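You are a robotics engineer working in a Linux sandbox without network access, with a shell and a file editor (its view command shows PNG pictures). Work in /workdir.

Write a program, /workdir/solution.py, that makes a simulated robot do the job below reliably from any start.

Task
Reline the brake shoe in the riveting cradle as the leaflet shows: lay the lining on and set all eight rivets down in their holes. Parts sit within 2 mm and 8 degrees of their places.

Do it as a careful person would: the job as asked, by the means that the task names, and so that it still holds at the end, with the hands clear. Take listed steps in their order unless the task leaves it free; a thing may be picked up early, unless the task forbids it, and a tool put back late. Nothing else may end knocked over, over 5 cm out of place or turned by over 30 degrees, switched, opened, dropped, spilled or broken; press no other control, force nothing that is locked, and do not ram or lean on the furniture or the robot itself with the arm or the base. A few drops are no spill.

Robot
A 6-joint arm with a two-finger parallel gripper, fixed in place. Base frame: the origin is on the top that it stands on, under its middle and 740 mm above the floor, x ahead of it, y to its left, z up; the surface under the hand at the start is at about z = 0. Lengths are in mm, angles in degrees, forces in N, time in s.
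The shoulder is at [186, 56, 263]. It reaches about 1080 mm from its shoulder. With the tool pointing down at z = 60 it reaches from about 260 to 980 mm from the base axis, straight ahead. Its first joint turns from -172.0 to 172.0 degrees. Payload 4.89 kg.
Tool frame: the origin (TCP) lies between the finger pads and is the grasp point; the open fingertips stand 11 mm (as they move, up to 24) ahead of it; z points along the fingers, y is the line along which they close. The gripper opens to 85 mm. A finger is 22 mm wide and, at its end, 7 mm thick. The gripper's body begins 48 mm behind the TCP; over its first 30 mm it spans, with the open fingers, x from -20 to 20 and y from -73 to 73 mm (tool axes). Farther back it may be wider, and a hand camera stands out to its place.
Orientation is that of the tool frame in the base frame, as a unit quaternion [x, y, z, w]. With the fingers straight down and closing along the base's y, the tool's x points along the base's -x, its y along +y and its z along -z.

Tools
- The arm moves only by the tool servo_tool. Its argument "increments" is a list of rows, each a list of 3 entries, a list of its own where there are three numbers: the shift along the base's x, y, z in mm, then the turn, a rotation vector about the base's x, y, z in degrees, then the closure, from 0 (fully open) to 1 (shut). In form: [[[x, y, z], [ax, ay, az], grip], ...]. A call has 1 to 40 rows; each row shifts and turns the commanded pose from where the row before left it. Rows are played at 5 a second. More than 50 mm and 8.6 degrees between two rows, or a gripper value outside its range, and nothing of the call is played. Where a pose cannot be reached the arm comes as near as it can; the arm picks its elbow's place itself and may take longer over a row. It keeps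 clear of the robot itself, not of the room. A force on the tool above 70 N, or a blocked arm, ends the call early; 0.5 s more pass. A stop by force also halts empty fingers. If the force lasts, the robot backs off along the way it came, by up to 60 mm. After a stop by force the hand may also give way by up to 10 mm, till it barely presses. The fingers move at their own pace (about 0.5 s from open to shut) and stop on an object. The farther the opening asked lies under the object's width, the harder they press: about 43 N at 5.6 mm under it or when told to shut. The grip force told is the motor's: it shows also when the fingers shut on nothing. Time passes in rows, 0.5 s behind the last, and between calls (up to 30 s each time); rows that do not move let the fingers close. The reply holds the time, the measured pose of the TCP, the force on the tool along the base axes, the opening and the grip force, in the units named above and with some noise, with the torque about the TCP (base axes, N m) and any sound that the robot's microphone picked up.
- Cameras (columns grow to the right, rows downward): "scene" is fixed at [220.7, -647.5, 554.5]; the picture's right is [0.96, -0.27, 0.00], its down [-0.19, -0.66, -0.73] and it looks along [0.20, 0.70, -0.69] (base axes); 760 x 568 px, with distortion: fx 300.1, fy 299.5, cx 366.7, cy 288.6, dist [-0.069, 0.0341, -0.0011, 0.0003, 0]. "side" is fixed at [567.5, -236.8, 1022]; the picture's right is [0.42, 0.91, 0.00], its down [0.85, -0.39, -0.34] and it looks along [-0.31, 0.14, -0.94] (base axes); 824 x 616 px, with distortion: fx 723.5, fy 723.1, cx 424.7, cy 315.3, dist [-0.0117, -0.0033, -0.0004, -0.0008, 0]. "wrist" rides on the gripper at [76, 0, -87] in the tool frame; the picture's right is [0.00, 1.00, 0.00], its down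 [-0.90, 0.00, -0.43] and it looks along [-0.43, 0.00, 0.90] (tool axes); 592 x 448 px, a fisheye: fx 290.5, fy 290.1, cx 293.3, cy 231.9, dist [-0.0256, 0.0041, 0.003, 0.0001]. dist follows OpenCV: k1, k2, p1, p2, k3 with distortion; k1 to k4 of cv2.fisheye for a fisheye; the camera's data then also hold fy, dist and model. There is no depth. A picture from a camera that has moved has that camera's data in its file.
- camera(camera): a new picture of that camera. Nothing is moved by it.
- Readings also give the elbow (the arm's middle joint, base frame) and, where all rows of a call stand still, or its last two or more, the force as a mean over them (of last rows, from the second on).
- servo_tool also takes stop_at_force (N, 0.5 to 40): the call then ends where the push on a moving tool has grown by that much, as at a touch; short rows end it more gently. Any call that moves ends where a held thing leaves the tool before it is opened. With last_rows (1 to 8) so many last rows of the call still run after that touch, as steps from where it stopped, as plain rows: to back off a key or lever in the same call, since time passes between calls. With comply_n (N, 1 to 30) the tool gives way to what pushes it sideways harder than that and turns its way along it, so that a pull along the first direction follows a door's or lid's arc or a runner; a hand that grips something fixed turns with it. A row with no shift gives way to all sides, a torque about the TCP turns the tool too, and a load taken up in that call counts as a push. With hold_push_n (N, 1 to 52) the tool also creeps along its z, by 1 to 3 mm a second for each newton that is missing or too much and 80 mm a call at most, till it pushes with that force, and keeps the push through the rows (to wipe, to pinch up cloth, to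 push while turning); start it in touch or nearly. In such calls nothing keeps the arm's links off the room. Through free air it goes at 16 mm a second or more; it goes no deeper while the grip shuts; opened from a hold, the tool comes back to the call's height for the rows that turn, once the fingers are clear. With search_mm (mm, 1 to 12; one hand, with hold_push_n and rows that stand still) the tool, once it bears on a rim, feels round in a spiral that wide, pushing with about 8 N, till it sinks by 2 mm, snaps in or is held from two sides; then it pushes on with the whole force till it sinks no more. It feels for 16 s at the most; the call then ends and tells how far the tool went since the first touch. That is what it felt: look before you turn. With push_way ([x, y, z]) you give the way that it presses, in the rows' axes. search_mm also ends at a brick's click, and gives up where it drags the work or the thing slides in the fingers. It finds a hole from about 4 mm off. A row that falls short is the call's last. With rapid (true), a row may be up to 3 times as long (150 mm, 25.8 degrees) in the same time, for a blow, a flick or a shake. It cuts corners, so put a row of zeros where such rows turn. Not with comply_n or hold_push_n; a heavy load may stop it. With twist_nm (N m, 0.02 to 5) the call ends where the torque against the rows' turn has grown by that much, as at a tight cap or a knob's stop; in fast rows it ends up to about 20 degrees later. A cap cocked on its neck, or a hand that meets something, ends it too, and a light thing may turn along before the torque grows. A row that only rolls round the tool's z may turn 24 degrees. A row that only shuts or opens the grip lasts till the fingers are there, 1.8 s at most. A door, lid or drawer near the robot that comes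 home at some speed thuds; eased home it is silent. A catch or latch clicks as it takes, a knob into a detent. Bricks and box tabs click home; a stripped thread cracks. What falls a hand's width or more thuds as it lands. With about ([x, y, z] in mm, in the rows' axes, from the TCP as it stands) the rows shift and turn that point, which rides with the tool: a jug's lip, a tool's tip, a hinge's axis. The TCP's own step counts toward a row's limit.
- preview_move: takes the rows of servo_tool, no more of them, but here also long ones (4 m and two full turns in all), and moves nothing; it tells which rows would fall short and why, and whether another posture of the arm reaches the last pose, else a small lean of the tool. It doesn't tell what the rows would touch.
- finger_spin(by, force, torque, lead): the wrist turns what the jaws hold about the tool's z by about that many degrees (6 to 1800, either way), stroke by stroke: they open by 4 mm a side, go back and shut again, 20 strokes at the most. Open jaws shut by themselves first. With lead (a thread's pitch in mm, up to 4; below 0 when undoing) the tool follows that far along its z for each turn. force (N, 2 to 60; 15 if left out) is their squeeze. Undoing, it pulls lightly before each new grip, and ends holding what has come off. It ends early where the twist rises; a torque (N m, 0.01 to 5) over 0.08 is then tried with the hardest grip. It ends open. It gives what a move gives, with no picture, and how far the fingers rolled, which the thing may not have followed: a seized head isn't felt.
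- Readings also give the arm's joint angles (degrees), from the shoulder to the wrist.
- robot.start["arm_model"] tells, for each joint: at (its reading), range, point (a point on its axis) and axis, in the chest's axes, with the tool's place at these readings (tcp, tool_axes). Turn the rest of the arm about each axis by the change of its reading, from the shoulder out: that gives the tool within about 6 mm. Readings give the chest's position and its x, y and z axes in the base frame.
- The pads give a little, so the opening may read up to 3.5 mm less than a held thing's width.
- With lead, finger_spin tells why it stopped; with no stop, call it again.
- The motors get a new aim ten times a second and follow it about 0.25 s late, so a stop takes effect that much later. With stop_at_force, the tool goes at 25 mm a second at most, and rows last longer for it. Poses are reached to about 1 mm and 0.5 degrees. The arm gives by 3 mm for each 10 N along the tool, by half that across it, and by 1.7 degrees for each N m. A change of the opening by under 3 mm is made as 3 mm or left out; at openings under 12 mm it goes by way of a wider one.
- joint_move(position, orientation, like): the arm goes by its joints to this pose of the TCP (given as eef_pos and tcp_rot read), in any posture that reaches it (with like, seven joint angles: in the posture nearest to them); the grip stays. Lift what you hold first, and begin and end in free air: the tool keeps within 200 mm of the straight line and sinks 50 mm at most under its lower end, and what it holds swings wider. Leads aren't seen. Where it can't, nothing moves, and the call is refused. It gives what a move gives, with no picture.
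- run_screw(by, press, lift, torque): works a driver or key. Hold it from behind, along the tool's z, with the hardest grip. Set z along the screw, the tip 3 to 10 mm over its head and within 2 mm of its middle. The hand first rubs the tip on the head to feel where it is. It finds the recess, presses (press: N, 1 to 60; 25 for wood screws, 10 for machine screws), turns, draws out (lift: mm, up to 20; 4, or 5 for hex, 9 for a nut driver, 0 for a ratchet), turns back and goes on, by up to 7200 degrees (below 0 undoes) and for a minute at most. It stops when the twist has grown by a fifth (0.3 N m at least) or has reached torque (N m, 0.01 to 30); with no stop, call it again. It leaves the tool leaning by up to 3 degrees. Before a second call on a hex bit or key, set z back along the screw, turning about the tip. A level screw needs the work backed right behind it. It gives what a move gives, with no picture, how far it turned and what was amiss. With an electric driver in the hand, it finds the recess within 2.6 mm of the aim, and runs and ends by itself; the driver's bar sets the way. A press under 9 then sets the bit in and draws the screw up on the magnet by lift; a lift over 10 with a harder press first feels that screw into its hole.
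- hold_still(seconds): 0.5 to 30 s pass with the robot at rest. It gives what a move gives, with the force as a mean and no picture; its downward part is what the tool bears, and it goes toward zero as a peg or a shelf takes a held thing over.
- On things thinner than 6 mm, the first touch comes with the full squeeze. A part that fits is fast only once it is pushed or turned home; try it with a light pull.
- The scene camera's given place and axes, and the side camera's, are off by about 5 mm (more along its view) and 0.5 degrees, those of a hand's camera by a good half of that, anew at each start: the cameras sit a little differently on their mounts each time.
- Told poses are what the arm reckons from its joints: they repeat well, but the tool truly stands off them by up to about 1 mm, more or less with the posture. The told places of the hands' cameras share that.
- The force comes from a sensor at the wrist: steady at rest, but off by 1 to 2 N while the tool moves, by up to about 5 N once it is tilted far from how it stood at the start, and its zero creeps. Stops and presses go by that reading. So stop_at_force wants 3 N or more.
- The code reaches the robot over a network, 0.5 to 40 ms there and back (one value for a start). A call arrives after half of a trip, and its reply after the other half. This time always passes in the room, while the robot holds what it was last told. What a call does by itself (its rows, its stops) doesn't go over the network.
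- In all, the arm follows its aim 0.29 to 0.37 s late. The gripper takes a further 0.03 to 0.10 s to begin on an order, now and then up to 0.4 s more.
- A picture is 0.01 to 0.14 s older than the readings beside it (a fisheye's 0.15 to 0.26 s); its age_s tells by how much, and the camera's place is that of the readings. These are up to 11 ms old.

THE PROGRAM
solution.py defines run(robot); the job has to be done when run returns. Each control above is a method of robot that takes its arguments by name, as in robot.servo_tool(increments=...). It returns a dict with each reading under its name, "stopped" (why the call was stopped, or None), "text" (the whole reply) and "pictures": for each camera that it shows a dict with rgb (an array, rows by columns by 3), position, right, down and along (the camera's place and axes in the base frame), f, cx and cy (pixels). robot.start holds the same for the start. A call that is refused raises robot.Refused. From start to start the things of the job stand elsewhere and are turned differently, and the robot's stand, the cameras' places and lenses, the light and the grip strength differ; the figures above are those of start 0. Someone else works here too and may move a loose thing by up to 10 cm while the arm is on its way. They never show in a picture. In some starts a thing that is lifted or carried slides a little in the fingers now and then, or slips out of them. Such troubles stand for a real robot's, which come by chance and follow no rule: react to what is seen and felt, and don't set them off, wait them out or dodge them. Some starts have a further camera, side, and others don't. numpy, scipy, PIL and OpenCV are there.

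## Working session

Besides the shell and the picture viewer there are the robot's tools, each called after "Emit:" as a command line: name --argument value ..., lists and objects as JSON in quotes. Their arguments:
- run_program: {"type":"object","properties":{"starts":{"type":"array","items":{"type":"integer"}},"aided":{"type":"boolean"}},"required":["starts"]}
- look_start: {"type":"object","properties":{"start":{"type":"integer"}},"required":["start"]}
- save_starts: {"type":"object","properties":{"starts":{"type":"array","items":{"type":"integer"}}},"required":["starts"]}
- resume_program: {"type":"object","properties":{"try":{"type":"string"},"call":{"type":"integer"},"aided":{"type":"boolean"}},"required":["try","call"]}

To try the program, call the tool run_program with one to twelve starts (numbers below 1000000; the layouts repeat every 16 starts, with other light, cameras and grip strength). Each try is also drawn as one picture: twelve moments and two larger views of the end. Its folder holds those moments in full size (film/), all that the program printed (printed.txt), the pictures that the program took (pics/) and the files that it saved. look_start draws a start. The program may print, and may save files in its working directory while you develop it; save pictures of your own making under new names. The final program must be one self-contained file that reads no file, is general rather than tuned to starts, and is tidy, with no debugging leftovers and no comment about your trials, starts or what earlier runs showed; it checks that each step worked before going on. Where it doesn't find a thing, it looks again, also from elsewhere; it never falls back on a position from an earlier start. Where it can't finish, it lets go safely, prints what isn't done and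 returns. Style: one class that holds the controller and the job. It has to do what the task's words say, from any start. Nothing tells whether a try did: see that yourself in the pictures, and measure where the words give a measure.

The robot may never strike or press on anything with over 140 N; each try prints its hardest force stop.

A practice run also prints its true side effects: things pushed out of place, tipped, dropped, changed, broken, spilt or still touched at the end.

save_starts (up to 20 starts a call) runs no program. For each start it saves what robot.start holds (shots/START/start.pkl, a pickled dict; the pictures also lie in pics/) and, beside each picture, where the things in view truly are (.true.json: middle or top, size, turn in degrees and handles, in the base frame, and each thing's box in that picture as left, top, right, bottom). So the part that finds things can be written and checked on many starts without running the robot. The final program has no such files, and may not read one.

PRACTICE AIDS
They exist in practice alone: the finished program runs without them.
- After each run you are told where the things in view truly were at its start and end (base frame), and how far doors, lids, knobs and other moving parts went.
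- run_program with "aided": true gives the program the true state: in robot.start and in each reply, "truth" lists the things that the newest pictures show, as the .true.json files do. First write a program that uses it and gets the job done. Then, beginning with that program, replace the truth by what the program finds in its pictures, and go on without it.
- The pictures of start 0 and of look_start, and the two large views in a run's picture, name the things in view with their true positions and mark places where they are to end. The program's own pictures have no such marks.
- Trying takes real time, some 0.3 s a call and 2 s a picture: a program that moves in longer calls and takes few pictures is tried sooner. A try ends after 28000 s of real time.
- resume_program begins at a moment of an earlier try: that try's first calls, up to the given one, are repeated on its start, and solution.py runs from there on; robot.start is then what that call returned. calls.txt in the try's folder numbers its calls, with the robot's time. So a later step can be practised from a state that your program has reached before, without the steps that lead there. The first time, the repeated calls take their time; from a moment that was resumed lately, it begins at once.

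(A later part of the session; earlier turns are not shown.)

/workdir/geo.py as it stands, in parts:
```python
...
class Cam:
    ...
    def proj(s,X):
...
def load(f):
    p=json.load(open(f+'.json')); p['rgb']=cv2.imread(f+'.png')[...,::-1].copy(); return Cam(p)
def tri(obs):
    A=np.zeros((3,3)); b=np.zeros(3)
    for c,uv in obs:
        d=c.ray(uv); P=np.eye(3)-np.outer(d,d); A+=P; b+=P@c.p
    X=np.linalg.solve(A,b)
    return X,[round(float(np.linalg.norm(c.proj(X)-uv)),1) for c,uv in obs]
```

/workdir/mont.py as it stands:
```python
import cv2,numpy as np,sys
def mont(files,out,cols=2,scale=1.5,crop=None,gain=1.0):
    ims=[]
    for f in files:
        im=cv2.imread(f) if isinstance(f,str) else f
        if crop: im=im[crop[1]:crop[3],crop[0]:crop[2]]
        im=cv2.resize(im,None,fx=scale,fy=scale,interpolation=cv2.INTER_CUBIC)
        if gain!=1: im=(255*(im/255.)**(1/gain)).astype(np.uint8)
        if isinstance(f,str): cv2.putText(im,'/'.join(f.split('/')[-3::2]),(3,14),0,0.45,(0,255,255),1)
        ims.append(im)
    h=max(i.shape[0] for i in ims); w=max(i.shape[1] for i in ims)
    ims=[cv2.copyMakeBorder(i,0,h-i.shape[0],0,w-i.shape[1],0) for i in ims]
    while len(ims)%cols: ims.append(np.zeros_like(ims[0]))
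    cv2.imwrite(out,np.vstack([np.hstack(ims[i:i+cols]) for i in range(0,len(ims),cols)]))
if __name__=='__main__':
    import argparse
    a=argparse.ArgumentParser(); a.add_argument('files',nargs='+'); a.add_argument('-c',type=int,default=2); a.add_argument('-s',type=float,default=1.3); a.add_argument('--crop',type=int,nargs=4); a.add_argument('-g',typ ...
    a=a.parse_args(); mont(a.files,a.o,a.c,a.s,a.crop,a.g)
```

Emit:
run_program --starts '[0]'

```text
start 0: the program ran to its end; ended at 111 s after 102 calls; force stops 0; side effects: none; picture: runs/003_start0/film.png
truly, at the start (base frame, mm): new brake lining middle [286.0, 213.0, 32.0], turned -98.0 degrees; brass rivet middle [225.0, -30.0, 10.0], turned -107.0 degrees; brass rivet middle [396.0, -188.0, 10.0], turned 53.0 degrees; brass rivet middle [281.0, -229.0, 22.0], turned -98.0 degrees; brass rivet middle [348.0, -305.0, 22.0], turned -90.0 degrees; brass rivet middle [167.0, -301.0, 10.0], turned -59.0 degrees; brass rivet middle [348.0, -351.0, 22.0], turned -90.0 degrees; brass rivet middle [252.0, -377.0, 22.0], turned -80.0 degrees; brass rivet middle [427.0, -420.0, 22.0], turned 135.0 degrees; rivet board middle [343.0, -328.0, 10.0], turned -90.0 degrees
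truly, at the end (base frame, mm): new brake lining middle [286.0, 213.0, 32.0], turned -98.0 degrees; brass rivet middle [225.0, -30.0, 10.0], turned -107.0 degrees; brass rivet middle [396.0, -188.0, 10.0], turned 53.0 degrees; brass rivet middle [281.0, -229.0, 22.0], turned -98.0 degrees; brass rivet middle [348.0, -305.0, 22.0], turned -90.0 degrees; brass rivet middle [167.0, -301.0, 10.0], turned -59.0 degrees; brass rivet middle [348.0, -351.0, 22.0], turned -90.0 degrees; brass rivet middle [252.0, -377.0, 22.0], turned -80.0 degrees; brass rivet middle [427.0, -420.0, 22.0], turned 135.0 degrees; rivet board middle [343.0, -328.0, 10.0], turned -90.0 degrees; riveting cradle middle [310.0, -75.0, 49.0], turned -90.0 degrees; relining leaflet middle [571.0, -56.0, 133.0], turned -92.0 degrees
e 85.2 [-0.2, 1.2, 0.3] [24.7, 0.4, 0.0, 118.3, 102.2, 97.6, 19.8]
GO [ 340. -320.  250.] err [17.9 36.  -9. ] [-13.24  12.32   5.99] None 85.2 [0.0, 1.4, 0.5] [-52.1, -4.2, 0.0, 128.8, 128.5, 107.7, -58.7]
GO [ 360. -305.  150.] err [17.8 36.5 -8.8] [-13.13  12.32   5.99] None 42.4 [0.0, 1.1, 0.4] [-48.5, 9.3, 0.0, 134.4, 146.4, 107.9, -54.9]
GO [ 396. -188.  150.] err [17.8 36.  -8.8] [-13.24  12.32   6.45] None 34.4 [-0.4, 0.8, 0.6] [-32.1, 6.7, 0.0, 135.4, 139.7, 107.9, -38.3]
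GO [ 396. -188.  120.] err [18.2 36.1 -9. ] [12.46 13.27  6.19] None 34.4 [0.4, -0.1, 0.4] [-42.9, 13.1, 0.0, 127.9, 123.0, 91.0, 40.9]
GO [ 420. -200.   50.] err [17.6 36.5 -8.9] [12.46 13.27  6.19] None 34.4 [0.3, 0.1, 0.3] [-42.0, 25.5, 0.0, 125.9, 133.3, 90.7, 41.8]
GO [ 420. -200.   50.] err [18.4 36.5 -8.4] [12.34 14.35  0.07] None 34.4 [-0.5, 1.1, 0.2] [-31.6, 26.1, 0.0, 132.6, 153.6, 108.1, 56.1]
GO [ 400. -250.  200.] err [17.9 36.1 -8.3] [12.54 13.35  6.19] None 34.4 [0.5, 0.6, 0.1] [-48.1, 8.3, 0.0, 117.8, 108.0, 92.5, 36.1]
GO [ 400. -250.  200.] err [17.9 36.1 -8.3] [12.54 13.35  6.19] None 85.2 [0.6, 0.7, 0.1] [-48.1, 8.3, 0.0, 117.8, 108.0, 92.5, 36.2]
GO [ 400. -250.  200.] err [17.9 36.1 -8.3] [12.54 13.35  6.19] None 68.4 [0.4, 0.6, 0.2] [-48.1, 8.3, 0.0, 117.8, 108.0, 92.5, 36.2]
GO [ 400. -250.  200.] err [17.9 36.1 -8.3] [12.54 13.35  6.19] None 51.1 [0.5, 0.6, 0.0] [-48.1, 8.3, 0.0, 117.8, 108.0, 92.5, 36.2]
GO [ 400. -250.  200.] err [17.9 36.1 -8.4] [12.54 13.35  6.19] None 42.4 [0.7, 0.7, 0.2] [-48.1, 8.4, 0.0, 117.8, 108.0, 92.5, 36.2]
GO [ 400. -250.  200.] err [17.9 36.1 -8.4] [12.54 13.35  6.19] None 34.4 [0.4, 0.6, 0.2] [-48.1, 8.4, 0.0, 117.8, 108.0, 92.5, 36.2]
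GO [ 400. -250.  200.] err [17.9 36.1 -8.4] [12.54 13.35  6.19] None 25.2 [0.4, 0.4, 0.0] [-48.1, 8.4, 0.0, 117.8, 108.0, 92.5, 36.2]
GO [ 400. -250.  200.] err [17.9 36.1 -8.4] [12.54 13.35  6.19] None 21.1 [0.5, 0.8, 0.1] [-48.1, 8.4, 0.0, 117.8, 108.0, 92.5, 36.2]
GO [ 400. -250.  200.] err [17.9 36.1 -8.4] [12.54 13.35  6.19] None 17.2 [0.4, 0.7, 0.1] [-48.1, 8.4, 0.0, 117.8, 108.0, 92.5, 36.2]
GO [ 400. -250.  200.] err [17.9 36.1 -8.4] [12.54 13.35  6.19] None 12.4 [0.4, 0.7, 0.1] [-48.1, 8.4, 0.0, 117.8, 108.0, 92.5, 36.2]
GO [ 400. -250.  200.] err [17.9 36.1 -8.4] [12.54 13.35  6.19] None 8.8 [0.6, 0.4, 0.1] [-48.1, 8.4, 0.0, 117.8, 108.0, 92.5, 36.2]
GO [ 400. -250.  200.] err [17.9 36.1 -8.4] [12.54 13.35  6.19] None 0.0 [0.5, 0.9, 0.0] [-48.1, 8.4, 0.0, 117.8, 108.0, 92.5, 36.2]
```

```bash
cd /workdir; ls runs; cat runs/*3_start0/printed.txt | cut -c1-170
```

```text
002_start0
003_start0
GO [ 400. -300.  330.] err [-0.8 -0.6 -0.2] [-0.11  0.    0.  ] None 85.2 [0.5, -0.6, 0.0] [-58.7, -5.7, 0.0, 112.7, 107.0, 90.0, -58.8]
GO [380. -75. 250.] err [-0.1 -0.3  0.2] [0. 0. 0.] None 85.2 [0.2, -0.4, 0.1] [-37.3, -21.4, 0.0, 136.6, 115.2, 90.0, -37.4]
GO [350. -75. 135.] err [-0.2 -0.4  0.5] [0. 0. 0.] None 85.2 [0.1, 0.2, 0.3] [-41.2, -11.1, 0.0, 151.6, 140.5, 90.0, -41.2]
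GO [350.   -74.75 135.  ] err [-0.2  -0.55  0.5 ] [0. 0. 0.] None 85.2 [0.0, 0.2, 0.1] [-41.2, -11.1, 0.0, 151.6, 140.5, 90.0, -41.2]
GO [350.  -74.5 135. ] err [-0.2 -0.8  0.5] [0. 0. 0.] None 85.2 [0.1, 0.1, 0.3] [-41.2, -11.1, 0.0, 151.6, 140.5, 90.0, -41.2]
GO [350.   -74.25 135.  ] err [-0.2  -1.05  0.5 ] [0. 0. 0.] None 85.2 [0.1, 0.0, 0.2] [-41.2, -11.1, 0.0, 151.6, 140.5, 90.0, -41.2]
GO [350. -74. 135.] err [ 0.2 -0.4  0.6] [0. 0. 0.] None 85.2 [0.0, 0.1, 0.3] [-41.0, -11.1, 0.0, 151.6, 140.5, 90.0, -41.0]
GO [350.   -73.75 135.  ] err [ 0.3  -0.65  0.6 ] [0. 0. 0.] None 85.2 [0.1, 0.0, 0.1] [-41.0, -11.1, 0.0, 151.6, 140.5, 90.0, -41.0]
GO [350.  -73.5 135. ] err [ 0.2 -0.9  0.6] [0. 0. 0.] None 85.2 [-0.1, 0.1, 0.0] [-41.0, -11.1, 0.0, 151.6, 140.5, 90.0, -41.0]
GO [350.   -73.25 135.  ] err [ 0.2  -1.15  0.6 ] [0. 0. 0.] None 85.2 [0.0, 0.2, 0.1] [-41.0, -11.1, 0.0, 151.6, 140.5, 90.0, -41.0]
GO [350. -73. 135.] err [ 0.3 -1.3  0.6] [0. 0. 0.] None 85.2 [0.0, 0.1, 0.1] [-41.0, -11.1, 0.0, 151.6, 140.5, 90.0, -41.0]
GO [350.   -73.25 135.  ] err [ 0.2  -1.15  0.6 ] [0. 0. 0.] None 85.2 [-0.1, 0.1, 0.2] [-41.0, -11.1, 0.0, 151.6, 140.5, 90.0, -41.0]
GO [350.  -73.5 135. ] err [ 0.2 -0.9  0.6] [0. 0. 0.] None 85.2 [0.2, 0.0, 0.1] [-41.0, -11.1, 0.0, 151.6, 140.5, 90.0, -41.0]
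GO [350.   -73.75 135.  ] err [ 0.2  -0.55  0.6 ] [0. 0. 0.] None 85.2 [0.0, 0.1, 0.3] [-41.0, -11.1, 0.0, 151.6, 140.5, 90.0, -41.0]
GO [350. -74. 135.] err [ 0.3 -0.4  0.6] [0. 0. 0.] None 85.2 [0.0, 0.0, 0.0] [-41.0, -11.1, 0.0, 151.6, 140.5, 90.0, -41.0]
GO [350.   -74.25 135.  ] err [ 0.2  -0.15  0.6 ] [0. 0. 0.] None 85.2 [-0.1, 0.1, 0.1] [-41.0, -11.1, 0.0, 151.6, 140.5, 90.0, -41.0]
GO [350.  -74.5 135. ] err [-0.1 -0.9  0.6] [0. 0. 0.] None 85.2 [0.2, 0.2, 0.4] [-41.2, -11.1, 0.0, 151.6, 140.5, 90.0, -41.2]
GO [350.   -74.75 135.  ] err [-0.1  -0.65  0.6 ] [0. 0. 0.] None 85.2 [0.3, 0.4, 0.3] [-41.2, -11.1, 0.0, 151.6, 140.5, 90.0, -41.2]
GO [350. -75. 135.] err [-0.1 -0.4  0.6] [0. 0. 0.] None 85.2 [0.2, 0.4, 0.1] [-41.2, -11.1, 0.0, 151.6, 140.5, 90.0, -41.2]
GO [350.25 -75.   135.  ] err [-0.35 -0.4   0.6 ] [0. 0. 0.] None 85.2 [0.3, 0.3, 0.2] [-41.2, -11.1, 0.0, 151.6, 140.5, 90.0, -41.2]
GO [350.5 -75.  135. ] err [-0.6 -0.4  0.6] [0. 0. 0.] None 85.2 [0.1, 0.3, 0.3] [-41.2, -11.1, 0.0, 151.6, 140.5, 90.0, -41.2]
GO [350.75 -75.   135.  ] err [-0.05 -0.5   0.4 ] [0. 0. 0.] None 85.2 [0.2, 0.2, 0.2] [-41.1, -10.9, 0.0, 151.5, 140.6, 90.0, -41.1]
GO [351. -75. 135.] err [-0.3 -0.5  0.4] [0. 0. 0.] None 85.2 [0.1, 0.1, 0.0] [-41.1, -10.9, 0.0, 151.5, 140.6, 90.0, -41.1]
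GO [351.25 -75.   135.  ] err [-0.55 -0.5   0.4 ] [0. 0. 0.] None 85.2 [0.2, 0.1, -0.1] [-41.1, -10.9, 0.0, 151.5, 140.6, 90.0, -41.1]
GO [351.5 -75.  135. ] err [-0.8 -0.5  0.4] [0. 0. 0.] None 85.2 [0.3, 0.3, -0.1] [-41.1, -10.9, 0.0, 151.5, 140.6, 90.0, -41.1]
GO [351.5  -75.   135.25] err [-0.8  -0.5   0.15] [0. 0. 0.] None 85.2 [0.4, 0.1, 0.0] [-41.1, -10.9, 0.0, 151.5, 140.6, 90.0, -41.1]
GO [351.5 -75.  135.5] err [-0.8 -0.5 -0.1] [0. 0. 0.] None 85.2 [0.4, 0.1, 0.2] [-41.1, -10.9, 0.0, 151.5, 140.6, 90.0, -41.1]
GO [351.5  -75.   135.75] err [-0.8  -0.5  -0.35] [0. 0. 0.] None 85.2 [0.1, 0.1, 0.0] [-41.1, -10.9, 0.0, 151.5, 140.6, 90.0, -41.1]
GO [351.5 -75.  136. ] err [-0.8 -0.5 -0.6] [0. 0. 0.] None 85.2 [0.3, -0.2, 0.3] [-41.1, -10.9, 0.0, 151.5, 140.6, 90.0, -41.1]
GO [351.5  -75.   136.25] err [-1.   -0.8   0.25] [0. 0. 0.] None 85.2 [0.3, 0.3, -0.1] [-41.1, -11.1, 0.0, 151.4, 140.3, 90.0, -41.1]
GO [351.5 -75.  136.5] err [-1.  -0.8  0. ] [0. 0. 0.] None 85.2 [0.3, 0.3, 0.0] [-41.1, -11.1, 0.0, 151.4, 140.3, 90.0, -41.1]
GO [370. -75. 135.] err [-0.4 -0.4 -0.7] [0. 0. 0.] None 85.2 [0.1, 0.0, 0.2] [-38.5, -7.2, 0.0, 149.1, 141.9, 90.0, -38.6]
GO [ 360. -140.  135.] err [ 0.2 -0.4  0.6] [-0.19 -0.02  0.11] None 85.2 [1.1, -0.5, -0.2] [-57.5, -0.6, 0.0, 139.6, 122.0, 79.6, -59.2]
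GO [360. -10. 135.] err [-0.1 -0.1 -0.3] [-0.17 -0.13 -0.09] None 85.2 [-0.3, 0.4, 0.3] [-12.0, -3.8, 0.0, 152.0, 152.6, 109.7, -12.6]
GO [330. -75. 150.] err [17.9 39.8 -9. ] [-12.16  12.    -1.91] None 85.2 [0.2, 0.2, -0.2] [-28.0, -14.1, 0.0, 159.3, 158.1, 97.1, -29.0]
GO [310. -75. 150.] err [17.8 39.2 -9. ] [11.8  12.28  2.28] None 85.2 [0.6, 0.0, 0.3] [-38.6, -9.0, 0.0, 144.9, 118.9, 88.7, 48.9]
GO [310. -20. 130.] err [17.4 39.7 -9. ] [11.87 12.19  2.36] None 85.2 [0.5, -0.2, 0.0] [-29.9, -7.1, 0.0, 147.9, 124.2, 86.2, 57.2]
GO [ 310. -130.  130.] err [17.8 39.  -8.9] [12.2  12.04  2.28] None 85.2 [0.5, 0.3, 0.0] [-46.4, -2.6, 0.0, 143.9, 124.2, 90.7, 41.4]
GO [ 310. -130.  130.] err [18.  39.2 -9.1] [12.08 10.58  6.08] None 85.2 [1.0, -0.6, -0.2] [-54.5, 5.1, 0.0, 137.2, 109.0, 82.6, 28.9]
GO [310. -75. 150.] err [17.7 37.2 -9.5] [ 13.36 -12.43   5.87] None 85.2 [1.2, -1.2, -0.3] [-57.8, -27.2, 0.0, 158.8, 125.9, 72.7, 115.3]
GO [310. -75. 150.] err [17.8 37.2 -9.4] [ 14.66 -12.53   1.62] None 85.2 [0.3, -0.1, 0.2] [-42.9, -11.7, 0.0, 147.2, 120.3, 85.2, 132.4]
GO [330. -75. 170.] err [18.1 36.8 -9.4] [12.46 13.27  6.19] None 85.2 [0.2, 0.2, 0.2] [-36.2, -7.5, 0.0, 139.6, 113.9, 88.8, 47.4]
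GO [330. 213. 170.] err [17.6 37.1 -9. ] [12.53 13.34  6.1 ] None 85.2 [0.8, 0.6, 0.4] [10.7, 0.2, 0.0, 134.7, 123.2, 76.0, 93.0]
GO [300. 213.  90.] err [18.1 36.2 -9.6] [12.53 13.34  6.1 ] None 85.2 [0.3, 0.1, 0.3] [11.4, 10.3, 0.0, 143.1, 141.9, 75.8, 93.8]
GO [300. 280.  90.] err [17.8 37.2 -9.5] [12.54 13.35  6.19] None 85.2 [0.7, 0.1, -0.2] [21.5, 15.2, 0.0, 137.1, 143.4, 74.1, 104.0]
GO [330. 213. 110.] err [18.2 37.  -9.1] [-13.24  12.55   6.22] None 85.2 [-0.2, 1.0, 0.5] [25.3, 14.6, 0.0, 128.9, 126.8, 97.4, 20.1]
GO [340. 213.  70.] err [17.3 36.6 -9. ] [-13.13  12.55   6.1 ] None 85.2 [-0.6, 1.0, 0.8] [24.7, 21.0, 0.0, 129.2, 133.7, 97.5, 19.6]
GO [340. 150.  70.] err [18.3 37.2 -8.7] [-13.38   8.2   10.9 ] None 85.2 [0.0, 0.3, 0.1] [1.4, 13.7, 0.0, 143.8, 146.4, 79.1, -8.5]
GO [340. 280.  70.] err [17.6 36.5 -8.6] [-13.01  13.64   0.39] None 85.2 [-0.2, 1.9, 1.1] [40.1, 34.5, 0.0, 107.5, 106.4, 110.1, 43.0]
GO [300. 213.  80.] err [17.9 36.7 -8.7] [-14.66  12.54   0.17] None 85.2 [0.2, 0.3, 0.2] [35.0, 17.1, 0.0, 145.2, 164.8, 108.6, 31.2]
GO [340. 213. 250.] err [17.8 36.4 -8.6] [-13.13  12.44   5.99] None 85.2 [-0.2, 1.2, 0.3] [24.7, 0.4, 0.0, 118.3, 102.2, 97.6, 19.8]
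GO [ 340. -320.  250.] err [17.9 36.  -9. ] [-13.24  12.32   5.99] None 85.2 [0.0, 1.4, 0.5] [-52.1, -4.2, 0.0, 128.8, 128.5, 107.7, -58.7]
GO [ 360. -305.  150.] err [17.8 36.5 -8.8] [-13.13  12.32   5.99] None 42.4 [0.0, 1.1, 0.4] [-48.5, 9.3, 0.0, 134.4, 146.4, 107.9, -54.9]
GO [ 396. -188.  150.] err [17.8 36.  -8.8] [-13.24  12.32   6.45] None 34.4 [-0.4, 0.8, 0.6] [-32.1, 6.7, 0.0, 135.4, 139.7, 107.9, -38.3]
GO [ 396. -188.  120.] err [18.2 36.1 -9. ] [12.46 13.27  6.19] None 34.4 [0.4, -0.1, 0.4] [-42.9, 13.1, 0.0, 127.9, 123.0, 91.0, 40.9]
GO [ 420. -200.   50.] err [17.6 36.5 -8.9] [12.46 13.27  6.19] None 34.4 [0.3, 0.1, 0.3] [-42.0, 25.5, 0.0, 125.9, 133.3, 90.7, 41.8]
GO [ 420. -200.   50.] err [18.4 36.5 -8.4] [12.34 14.35  0.07] None 34.4 [-0.5, 1.1, 0.2] [-31.6, 26.1, 0.0, 132.6, 153.6, 108.1, 56.1]
GO [ 400. -250.  200.] err [17.9 36.1 -8.3] [12.54 13.35  6.19] None 34.4 [0.5, 0.6, 0.1] [-48.1, 8.3, 0.0, 117.8, 108.0, 92.5, 36.1]
GO [ 400. -250.  200.] err [17.9 36.1 -8.3] [12.54 13.35  6.19] None 85.2 [0.6, 0.7, 0.1] [-48.1, 8.3, 0.0, 117.8, 108.0, 92.5, 36.2]
GO [ 400. -250.  200.] err [17.9 36.1 -8.3] [12.54 13.35  6.19] None 68.4 [0.4, 0.6, 0.2] [-48.1, 8.3, 0.0, 117.8, 108.0, 92.5, 36.2]
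GO [ 400. -250.  200.] err [17.9 36.1 -8.3] [12.54 13.35  6.19] None 51.1 [0.5, 0.6, 0.0] [-48.1, 8.3, 0.0, 117.8, 108.0, 92.5, 36.2]
GO [ 400. -250.  200.] err [17.9 36.1 -8.4] [12.54 13.35  6.19] None 42.4 [0.7, 0.7, 0.2] [-48.1, 8.4, 0.0, 117.8, 108.0, 92.5, 36.2]
GO [ 400. -250.  200.] err [17.9 36.1 -8.4] [12.54 13.35  6.19] None 34.4 [0.4, 0.6, 0.2] [-48.1, 8.4, 0.0, 117.8, 108.0, 92.5, 36.2]
GO [ 400. -250.  200.] err [17.9 36.1 -8.4] [12.54 13.35  6.19] None 25.2 [0.4, 0.4, 0.0] [-48.1, 8.4, 0.0, 117.8, 108.0, 92.5, 36.2]
GO [ 400. -250.  200.] err [17.9 36.1 -8.4] [12.54 13.35  6.19] None 21.1 [0.5, 0.8, 0.1] [-48.1, 8.4, 0.0, 117.8, 108.0, 92.5, 36.2]
GO [ 400. -250.  200.] err [17.9 36.1 -8.4] [12.54 13.35  6.19] None 17.2 [0.4, 0.7, 0.1] [-48.1, 8.4, 0.0, 117.8, 108.0, 92.5, 36.2]
GO [ 400. -250.  200.] err [17.9 36.1 -8.4] [12.54 13.35  6.19] None 12.4 [0.4, 0.7, 0.1] [-48.1, 8.4, 0.0, 117.8, 108.0, 92.5, 36.2]
GO [ 400. -250.  200.] err [17.9 36.1 -8.4] [12.54 13.35  6.19] None 8.8 [0.6, 0.4, 0.1] [-48.1, 8.4, 0.0, 117.8, 108.0, 92.5, 36.2]
GO [ 400. -250.  200.] err [17.9 36.1 -8.4] [12.54 13.35  6.19] None 0.0 [0.5, 0.9, 0.0] [-48.1, 8.4, 0.0, 117.8, 108.0, 92.5, 36.2]
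```

```bash
cd /workdir; ls runs/003_start0/pics/*wrist.png | xargs -n1 basename | tr '\n' ' '; P=runs/003_start0/pics; F=($(ls $P/*wrist.png)); python3 mont.py ${F[3]} ${F[5]} ${F[7]} ${F[9]} ${F[13]} ${F[17]} -s 1.3 -g 1.3 --crop 0 0 592 380
```

```text
000_wrist.png 005_wrist.png 040_wrist.png 043_wrist.png 045_wrist.png 047_wrist.png 050_wrist.png 052_wrist.png 054_wrist.png 056_wrist.png 059_wrist.png 061_wrist.png 065_wrist.png 067_wrist.png 070_wrist.png 072_wrist.png 074_wrist.png 077_wrist.png 079_wrist.png 081_wrist.png 090_wrist.png 092_wrist.png 094_wrist.png 098_wrist.png 100_wrist.png 102_wrist.png 105_wrist.png 107_wrist.png 109_wrist.png 111_wrist.png 114_wrist.png 116_wrist.png 118_wrist.png 120_wrist.png 
```

View /workdir/v/a.png

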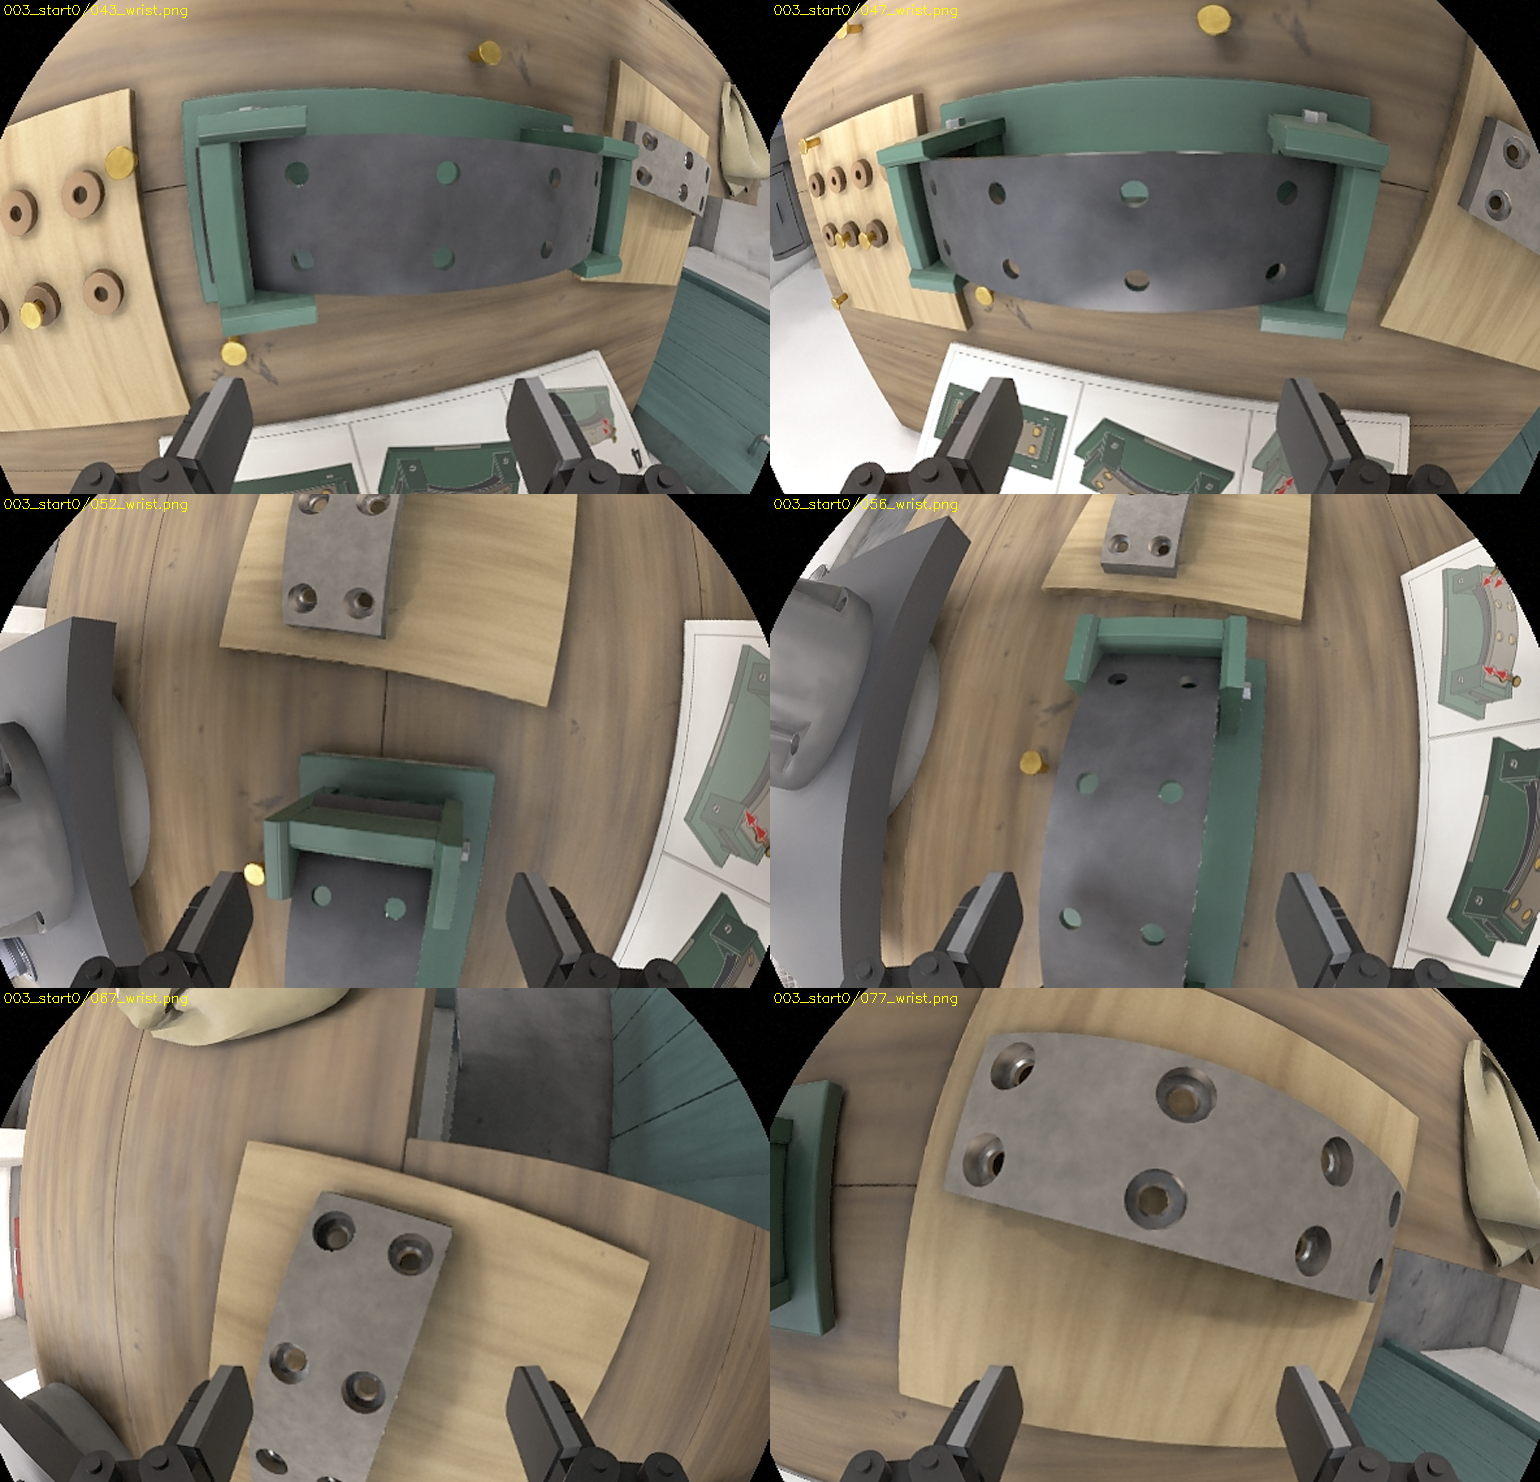

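```bash
cd /workdir; cat > /tmp/a.py <<'E'
import sys; sys.path.insert(0,'/workdir')
from geo import *
np.set_printoptions(precision=2,suppress=True,linewidth=150)
P='runs/002_start0/pics/'
c8,c10,c5,c14,c17,c22=[load(P+f'{i:03d}_wrist') for i in (8,10,5,14,17,22)]
f=lambda l,o:(np.array(l,float)-o+.5)/1.4-.5
a=f([(187,922),(287,935),(438,932),(563,918),(203,989),(297,1013),(437,1015),(551,990)],(0,627))
b=f([(1155,919),(1295,933),(1434,932),(1514,921),(1162,992),(1289,1014),(1419,1008),(1497,985)],(829,627))
c=f([(1066,217),(1148,216),(1260,214),(1355,213),(1072,273),(1152,280),(1259,279),(1350,270)],(829,0))
for i in range(8): print(tri([(c8,a[i]),(c10,b[i]),(c5,c[i])]))
a=f([(285,179),(365,188),(461,203),(540,213),(281,227),(359,242),(453,255),(529,260)],(0,0))
b=f([(1035,232),(1158,260),(1331,285),(1445,292),(1037,309),(1152,348),(1307,369),(1421,361)],(829,0))
for i in range(8): print(tri([(c14,a[i]),(c17,b[i])]))
import pickle
log=pickle.load(open('runs/003_start0/log.pkl','rb'))
for n,r,p in log[:24:2]:
    R=Rot.from_quat(r['tcp_rot']); C=Cam(p)
    print(n,R.inv().apply(C.p-np.array(r['eef_pos'])), (R.inv()*Rot.from_matrix(C.R.T)).as_euler('zxz',degrees=True))
E
python3 /tmp/a.py
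```

```text
(array([ 296.77, -152.9 ,   84.68]), [0.1, 0.8, 0.5])
(array([ 296.04, -102.45,  101.74]), [0.8, 0.3, 0.7])
(array([295.73, -50.5 , 101.13]), [0.6, 0.2, 0.4])
(array([295.73,  -0.96,  86.92]), [1.2, 0.3, 0.8])
(array([ 328.85, -153.05,   84.71]), [0.7, 0.8, 0.7])
(array([ 327.96, -102.81,  102.28]), [0.6, 0.9, 0.5])
(array([327.69, -50.37, 102.44]), [1.2, 0.4, 0.7])
(array([327.04,  -1.51,  87.73]), [0.8, 0.8, 0.4])
(array([260.81, 135.35,  39.45]), [0.1, 0.1])
(array([267.06, 187.8 ,  61.15]), [0.1, 0.3])
(array([276.12, 241.41,  57.27]), [0.2, 0.3])
(array([283.22, 294.12,  39.91]), [0.5, 0.8])
(array([291.67, 131.06,  40.7 ]), [0.4, 0.6])
(array([298.85, 182.94,  58.28]), [0.0, 0.1])
(array([307.61, 237.01,  56.53]), [0.8, 1.3])
(array([314.2 , 289.07,  41.05]), [0.3, 0.4])
c [ 76.8   0.  -87. ] [179.85  25.52 -89.87]
c [ 76.83   0.18 -86.8 ] [179.88  25.46 -89.9 ]
c [ 76.28  -0.02 -87.02] [179.87  25.47 -89.82]
c [ 75.96  -0.37 -86.38] [-179.98   25.55  -89.94]
c [ 76.46  -0.58 -86.22] [-179.96   25.57  -90.06]
c [ 75.64   0.04 -86.86] [-179.98   25.4   -89.96]
l [ 76.67  -0.37 -86.39] [-179.9    25.57  -90.09]
l [ 76.34  -0.09 -86.78] [-179.93   25.53  -89.97]
l [ 76.6    0.2  -86.34] [179.97  25.44 -89.84]
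l [ 76.74  -0.18 -86.86] [-179.97   25.48  -89.98]
r [ 76.38  -0.49 -86.47] [179.98  25.62 -89.98]
g [ 76.4   -0.35 -86.55] [-179.98   25.55  -89.89]
```

```bash
cd /workdir; cat > fit0.py <<'E'
import sys,glob,copy
from geo import *
from scipy.optimize import least_squares
np.set_printoptions(precision=2,suppress=True,linewidth=150)
def corr(c,m):
    d=copy.copy(c); d.p=c.p+c.R.T@m[:3]; d.R=Rot.from_rotvec(m[3:6],degrees=True).as_matrix()@c.R; return d
def frame(x):
    return Rot.from_euler('z',x[3],degrees=True).as_matrix(), np.array(x[:3])
N=32; t=np.arange(N)*2*np.pi/N
def rims(x):
    # x: cx,cy,ztop,yaw,R,a1,a2,w,r ; local x along
    M,o=frame(x); R,a1,a2,w,r=x[4:9]; out=[]; nr=[]
    for a in np.radians([-a2,-a1,a1,a2]):
        for s in (-w,w):
            u=r*np.cos(t); v=s+r*np.sin(t); h=np.sqrt(R*R-u*u)
            out.append(np.stack([h*np.sin(a)+u*np.cos(a),v,h*np.cos(a)-u*np.sin(a)-R],1)); nr.append([np.sin(a),0,np.cos(a)])
    return np.array(out)@M.T+o, np.array(nr)@M.T
def measure(c,uv,nrm,rng):
    s=np.arange(-rng-1,rng+1.01,.25)
    P=(uv[:,None]+nrm[:,None]*s[None,:,None]).astype(np.float32)
    g=cv2.remap(c.sm,P[...,0],P[...,1],cv2.INTER_CUBIC)
    d=np.linalg.norm(g[:,4:]-g[:,:-4],axis=2); s=s[2:-2]
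    k=np.argmax(d*np.exp(-.5*(s/rng)**2),1).clip(1,len(s)-2); i=np.arange(len(k))
    a,b,e=d[i,k-1],d[i,k],d[i,k+1]; off=s[k]+.25*np.clip(.5*(a-e)/(a-2*b+e-1e-9),-1,1)
    return off,b
def prep(f):
    c=load(f[:-4]); c.name=f; c.sm=cv2.GaussianBlur(np.sqrt(c.rgb.astype(np.float32)*255),(0,0),.6); return c
if __name__=='__main__':
    g=lambda r,l:[prep(f'runs/{r}_start0/pics/{i:03d}_wrist.png') for i in l]
    S=g('002',(3,5,8,10,12))+g('003',(5,40,43,45,47,50,52,54,56,59,61))
    L=g('002',(14,17))+g('003',(65,67,70,72,74,77,79,81))
    x=np.array([310,-75,100,-90,160,9.5,29,16,4.3, 286,213,52,-98,170,9.5,29,16,9, 0,0,0,0,0,0.])
    x[[0,1,2]]=[312,-76.5,103]; x[11]=56; x[9]=287.5;x[10]=212
    for it,rng in enumerate((7,6,5,4,3,2,2,1.5,1.5,1.5)):
        obs=[]
        for k,cs in ((0,S),(9,L)):
            X,nr=rims(x[k:k+9])
            for c in cs:
                d=corr(c,x[18:]); uv=d.proj(X); v=d.p-X.mean(1); v/=np.linalg.norm(v,axis=1,keepdims=True)
                ok=((v*nr).sum(1)>.6)&(uv[...,1].max(1)<(290 if 1 else 0))&(uv[...,1].min(1)>5)&(np.linalg.norm(uv-c.c,axis=2).max(1)<280)
                if not ok.any(): continue
                tg=np.roll(uv,-1,1)-np.roll(uv,1,1); n=np.stack([tg[...,1],-tg[...,0]],-1); n/=np.linalg.norm(n,axis=2,keepdims=True)
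                u=uv[ok].reshape(-1,2); n=n[ok].reshape(-1,2)
                off,w=measure(c,u,n,rng)
                obs.append((k,c,ok,u+n*off[:,None],n,np.minimum(w/12,1)))
        def res(x):
            XX={k:rims(x[k:k+9])[0] for k in (0,9)}
            return np.concatenate([((corr(c,x[18:]).proj(XX[k][ok]).reshape(-1,2)-q)*n).sum(1)*w for k,c,ok,q,n,w in obs])
        free=np.ones(len(x),bool)
        if it<4: free[[8,17]]=False
        def rr(z): y=x.copy(); y[free]=z; return res(y)
        r=least_squares(rr,x[free],loss='cauchy',f_scale=rng/4); x[free]=r.x
        print(x,np.median(abs(r.fun)).round(3))
    np.save('x0.npy',x)
    for k,c,ok,q,n,w in obs:
        e=(corr(c,x[18:]).proj(rims(x[k:k+9])[0][ok]).reshape(-1,2)-q); e=(e*n).sum(1)
        sh=least_squares(lambda z:(e+n@z)*w,[0,0],loss='cauchy',f_scale=.4).x
        print(c.name[5:8],c.name[-13:-10],ok.sum(),np.median(abs(e)).round(2),sh,end=' | ')
E
python3 fit0.py
```

```text
[310.46 -76.03 101.48 -90.02 139.82  10.88  33.03  16.15   4.3  286.74 212.45  54.89 -98.25 172.65   9.42  28.38  16.22   9.     0.46  -3.02   1.41
   0.03   0.11   0.11] 0.96
[309.6  -75.96 100.33 -89.95 139.65  10.87  32.77  16.08   4.3  285.72 212.42  54.13 -98.21 174.41   9.29  27.89  16.11   9.     0.67  -4.32   2.49
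  -0.     0.17   0.15] 0.767
[309.63 -75.96 100.19 -89.94 140.61  10.79  32.48  16.07   4.3  285.72 212.41  53.99 -98.22 173.82   9.32  27.97  16.09   9.     0.71  -4.42   2.72
   0.01   0.18   0.16] 0.709
[309.59 -75.94 100.29 -89.93 139.95  10.84  32.63  16.08   4.3  285.7  212.39  53.99 -98.22 173.76   9.32  27.99  16.1    9.     0.71  -4.44   2.68
   0.01   0.19   0.18] 0.674
[309.92 -75.61  99.28 -89.94 142.54  10.57  31.81  15.98   4.22 286.03 212.76  53.13 -98.21 177.7    9.03  27.09  15.92   8.57   1.02  -4.67   4.42
   0.04   0.19   0.17] 0.509
[309.8  -75.59  99.53 -89.99 141.65  10.64  32.05  15.95   4.28 285.98 212.73  53.25 -98.23 177.39   9.05  27.15  15.91   8.57   1.    -4.77   4.22
   0.08   0.2    0.15] 0.473
[309.89 -75.54  99.36 -89.99 142.02  10.6   31.94  15.95   4.29 286.05 212.78  53.13 -98.23 177.36   9.04  27.13  15.9    8.56   1.01  -4.77   4.45
   0.08   0.18   0.14] 0.46
[309.89 -75.53  99.39 -89.98 141.64  10.63  32.04  15.94   4.32 286.08 212.77  53.12 -98.25 177.12   9.05  27.15  15.89   8.56   0.96  -4.85   4.46
   0.13   0.17   0.13] 0.417
[309.89 -75.51  99.39 -89.98 141.55  10.63  32.07  15.92   4.33 286.09 212.78  53.11 -98.25 176.86   9.06  27.19  15.89   8.56   0.97  -4.88   4.5
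   0.14   0.17   0.13] 0.41
[309.88 -75.51  99.38 -89.97 141.28  10.65  32.13  15.92   4.33 286.09 212.78  53.08 -98.24 176.93   9.06  27.17  15.89   8.56   0.95  -4.88   4.52
   0.14   0.16   0.13] 0.41
002 003 8 0.79 [1.11 0.68] | 002 005 6 0.75 [-1.15 -0.21] | 002 008 4 0.25 [-0.   -0.31] | 002 010 6 0.75 [-0.99  0.16] | 002 012 5 0.77 [0.81 0.71] | 003 005 4 0.35 [0.06 0.1 ] | 003 040 4 0.39 [ 0.06 -0.25] | 003 043 4 0.35 [ 0.12 -0.05] | 003 045 4 0.57 [ 0.35 -0.53] | 003 047 6 0.72 [-0.45  0.57] | 003 050 2 0.71 [-0.28  0.68] | 003 054 4 1.17 [ 0.27 -0.8 ] | 003 056 2 0.44 [-0.41  0.34] | 003 061 1 0.68 [-0.66  0.57] | 002 014 8 0.41 [-0.13 -0.54] | 002 017 4 0.31 [-0.39 -0.15] | 003 065 4 0.27 [ 0.17 -0.15] | 003 067 2 0.23 [0.28 0.15] | 003 072 6 0.38 [0.19 0.61] | 003 074 6 0.57 [ 0.2  -0.75] | 003 077 6 0.24 [0.09 0.22] | 003 079 4 0.29 [-0.32  0.25] | 003 081 2 0.7 [ 0.79 -0.64] | 
```

```bash
cd /workdir; P=runs/003_start0/pics; python3 mont.py $P/098_wrist.png $P/114_wrist.png shots/3/pics/000_wrist.png shots/14/pics/000_wrist.png -s 2.6 -g 1.6 --crop 125 265 465 425 -c 2;  python3 mont.py $P/098_wrist.png $P/114_wrist.png -s 6 -g 1.6 --crop 125 265 335 395 -c 1 -o v/b.png
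```

```text
(no output)
```

View /workdir/v/a.png

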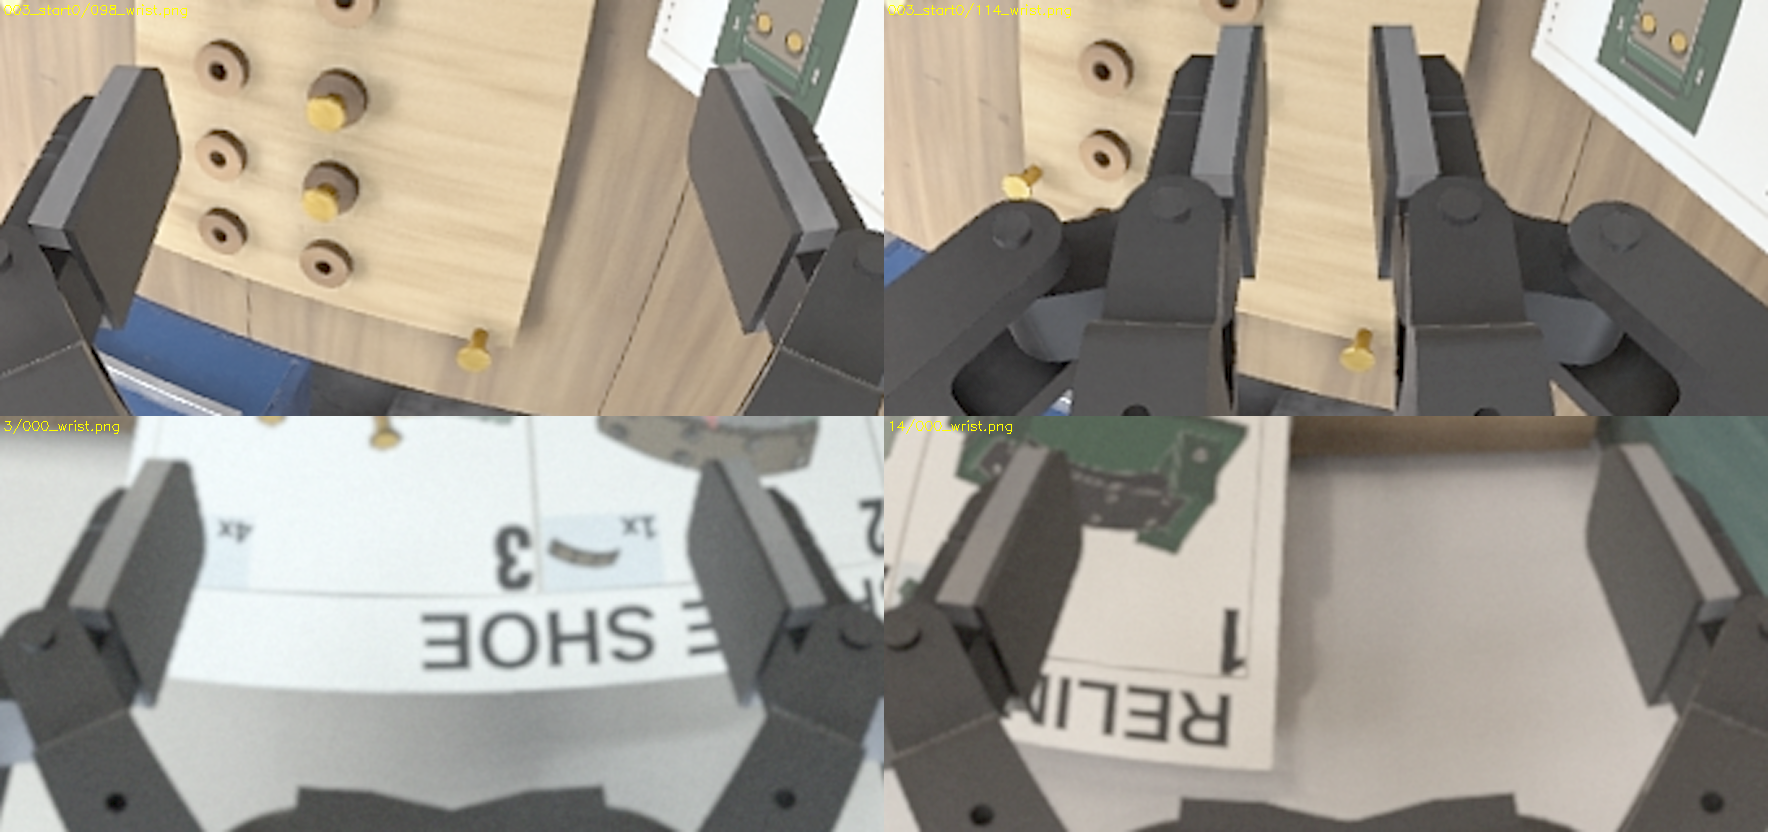

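```bash
cd /workdir; cat > solution.py <<'E'
import numpy as np, pickle, time, os
from scipy.spatial.transform import Rotation as Rot

def pose(r): return np.array(r['eef_pos'],float), Rot.from_quat(r['tcp_rot'])
def down(yaw,tilt=0,roll=0): return Rot.from_euler('z',yaw,degrees=True)*Rot.from_euler('x',roll,degrees=True)*Rot.from_euler('y',tilt,degrees=True)*Rot.from_quat([0,1,0,0])
def rows(p0,R0,p1,R1,g,step=40,ang=8):
    d=np.array(p1)-p0; w=(R1*R0.inv()).as_rotvec(degrees=True)
    n=int(max(1,np.ceil(np.linalg.norm(d)/step),np.ceil(np.linalg.norm(w)/ang)))
    return [[(d/n).tolist(),(w/n).tolist(),g]]*n
def run(robot):
    st={'r':robot.start}; log=[]
    st['p'],st['R']=pose(robot.start)
    def go(tag,ps,R,g=0.0,still=1,**k):
        rr=[]
        for p in ps:
            p=np.array(p,float); rr+=rows(st['p'],st['R'],p,R,g); st['p']=p; st['R']=R
        r=robot.servo_tool(increments=rr+[[[0,0,0],[0,0,0],g]]*still,**k)
        log.append((tag,p,r)); return r
    rng=np.random.default_rng(0)
    go('m',[[400,-300,330],[350,-75,250]],down(0))
    c=np.array([340,-75,160.])
    for i in range(25): go('y',[c+[0,0,8],c+[0,.15*i,0]],down(0))
    for i in range(25): go('x',[c+[0,0,8],c+[.15*i,0,0]],down(0))
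    for i in range(25): go('z',[c+[0,0,8],c+[0,0,.15*i]],down(0))
    for i in range(6): go('s',[c+[0,0,8],c],down(0),still=i)
    for i in range(3): log.append(('h',c,robot.hold_still(seconds=1)))
    for i in range(30): go('w',[c+[0,.15*(i+1),0]],down(0),still=0)
    for i in range(15): go('r',[c+rng.normal(size=3)*5,c],down(0))
    for i in range(20): go('a',[c+[0,0,8],c],down(.1*i))
    for i in range(10): go('f',[c+[0,0,8],c+[0,.2*i,0]],down(0),stop_at_force=5)
    pickle.dump(log,open('log.pkl','wb'))
E
```

```text
(no output)
```

Emit:
run_program --starts '[0]'

```text
start 0: the program ran to its end; ended at 187 s after 160 calls; force stops 0; side effects: none; picture: runs/004_start0/film.png
truly, at the start (base frame, mm): new brake lining middle [286.0, 213.0, 32.0], turned -98.0 degrees; brass rivet middle [225.0, -30.0, 10.0], turned -107.0 degrees; brass rivet middle [396.0, -188.0, 10.0], turned 53.0 degrees; brass rivet middle [281.0, -229.0, 22.0], turned -98.0 degrees; brass rivet middle [348.0, -305.0, 22.0], turned -90.0 degrees; brass rivet middle [167.0, -301.0, 10.0], turned -59.0 degrees; brass rivet middle [348.0, -351.0, 22.0], turned -90.0 degrees; brass rivet middle [252.0, -377.0, 22.0], turned -80.0 degrees; brass rivet middle [427.0, -420.0, 22.0], turned 135.0 degrees; rivet board middle [343.0, -328.0, 10.0], turned -90.0 degrees
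truly, at the end (base frame, mm): new brake lining middle [286.0, 213.0, 32.0], turned -98.0 degrees; brass rivet middle [225.0, -30.0, 10.0], turned -107.0 degrees; brass rivet middle [396.0, -188.0, 10.0], turned 53.0 degrees; brass rivet middle [281.0, -229.0, 22.0], turned -98.0 degrees; brass rivet middle [348.0, -305.0, 22.0], turned -90.0 degrees; brass rivet middle [167.0, -301.0, 10.0], turned -59.0 degrees; brass rivet middle [348.0, -351.0, 22.0], turned -90.0 degrees; brass rivet middle [252.0, -377.0, 22.0], turned -80.0 degrees; brass rivet middle [427.0, -420.0, 22.0], turned 135.0 degrees; riveting cradle middle [310.0, -75.0, 49.0], turned -90.0 degrees; relining leaflet middle [571.0, -56.0, 133.0], turned -92.0 degrees; rivet board middle [343.0, -328.0, 10.0], turned -90.0 degrees; lining board middle [306.0, 210.0, 6.0], turned -98.0 degrees
```

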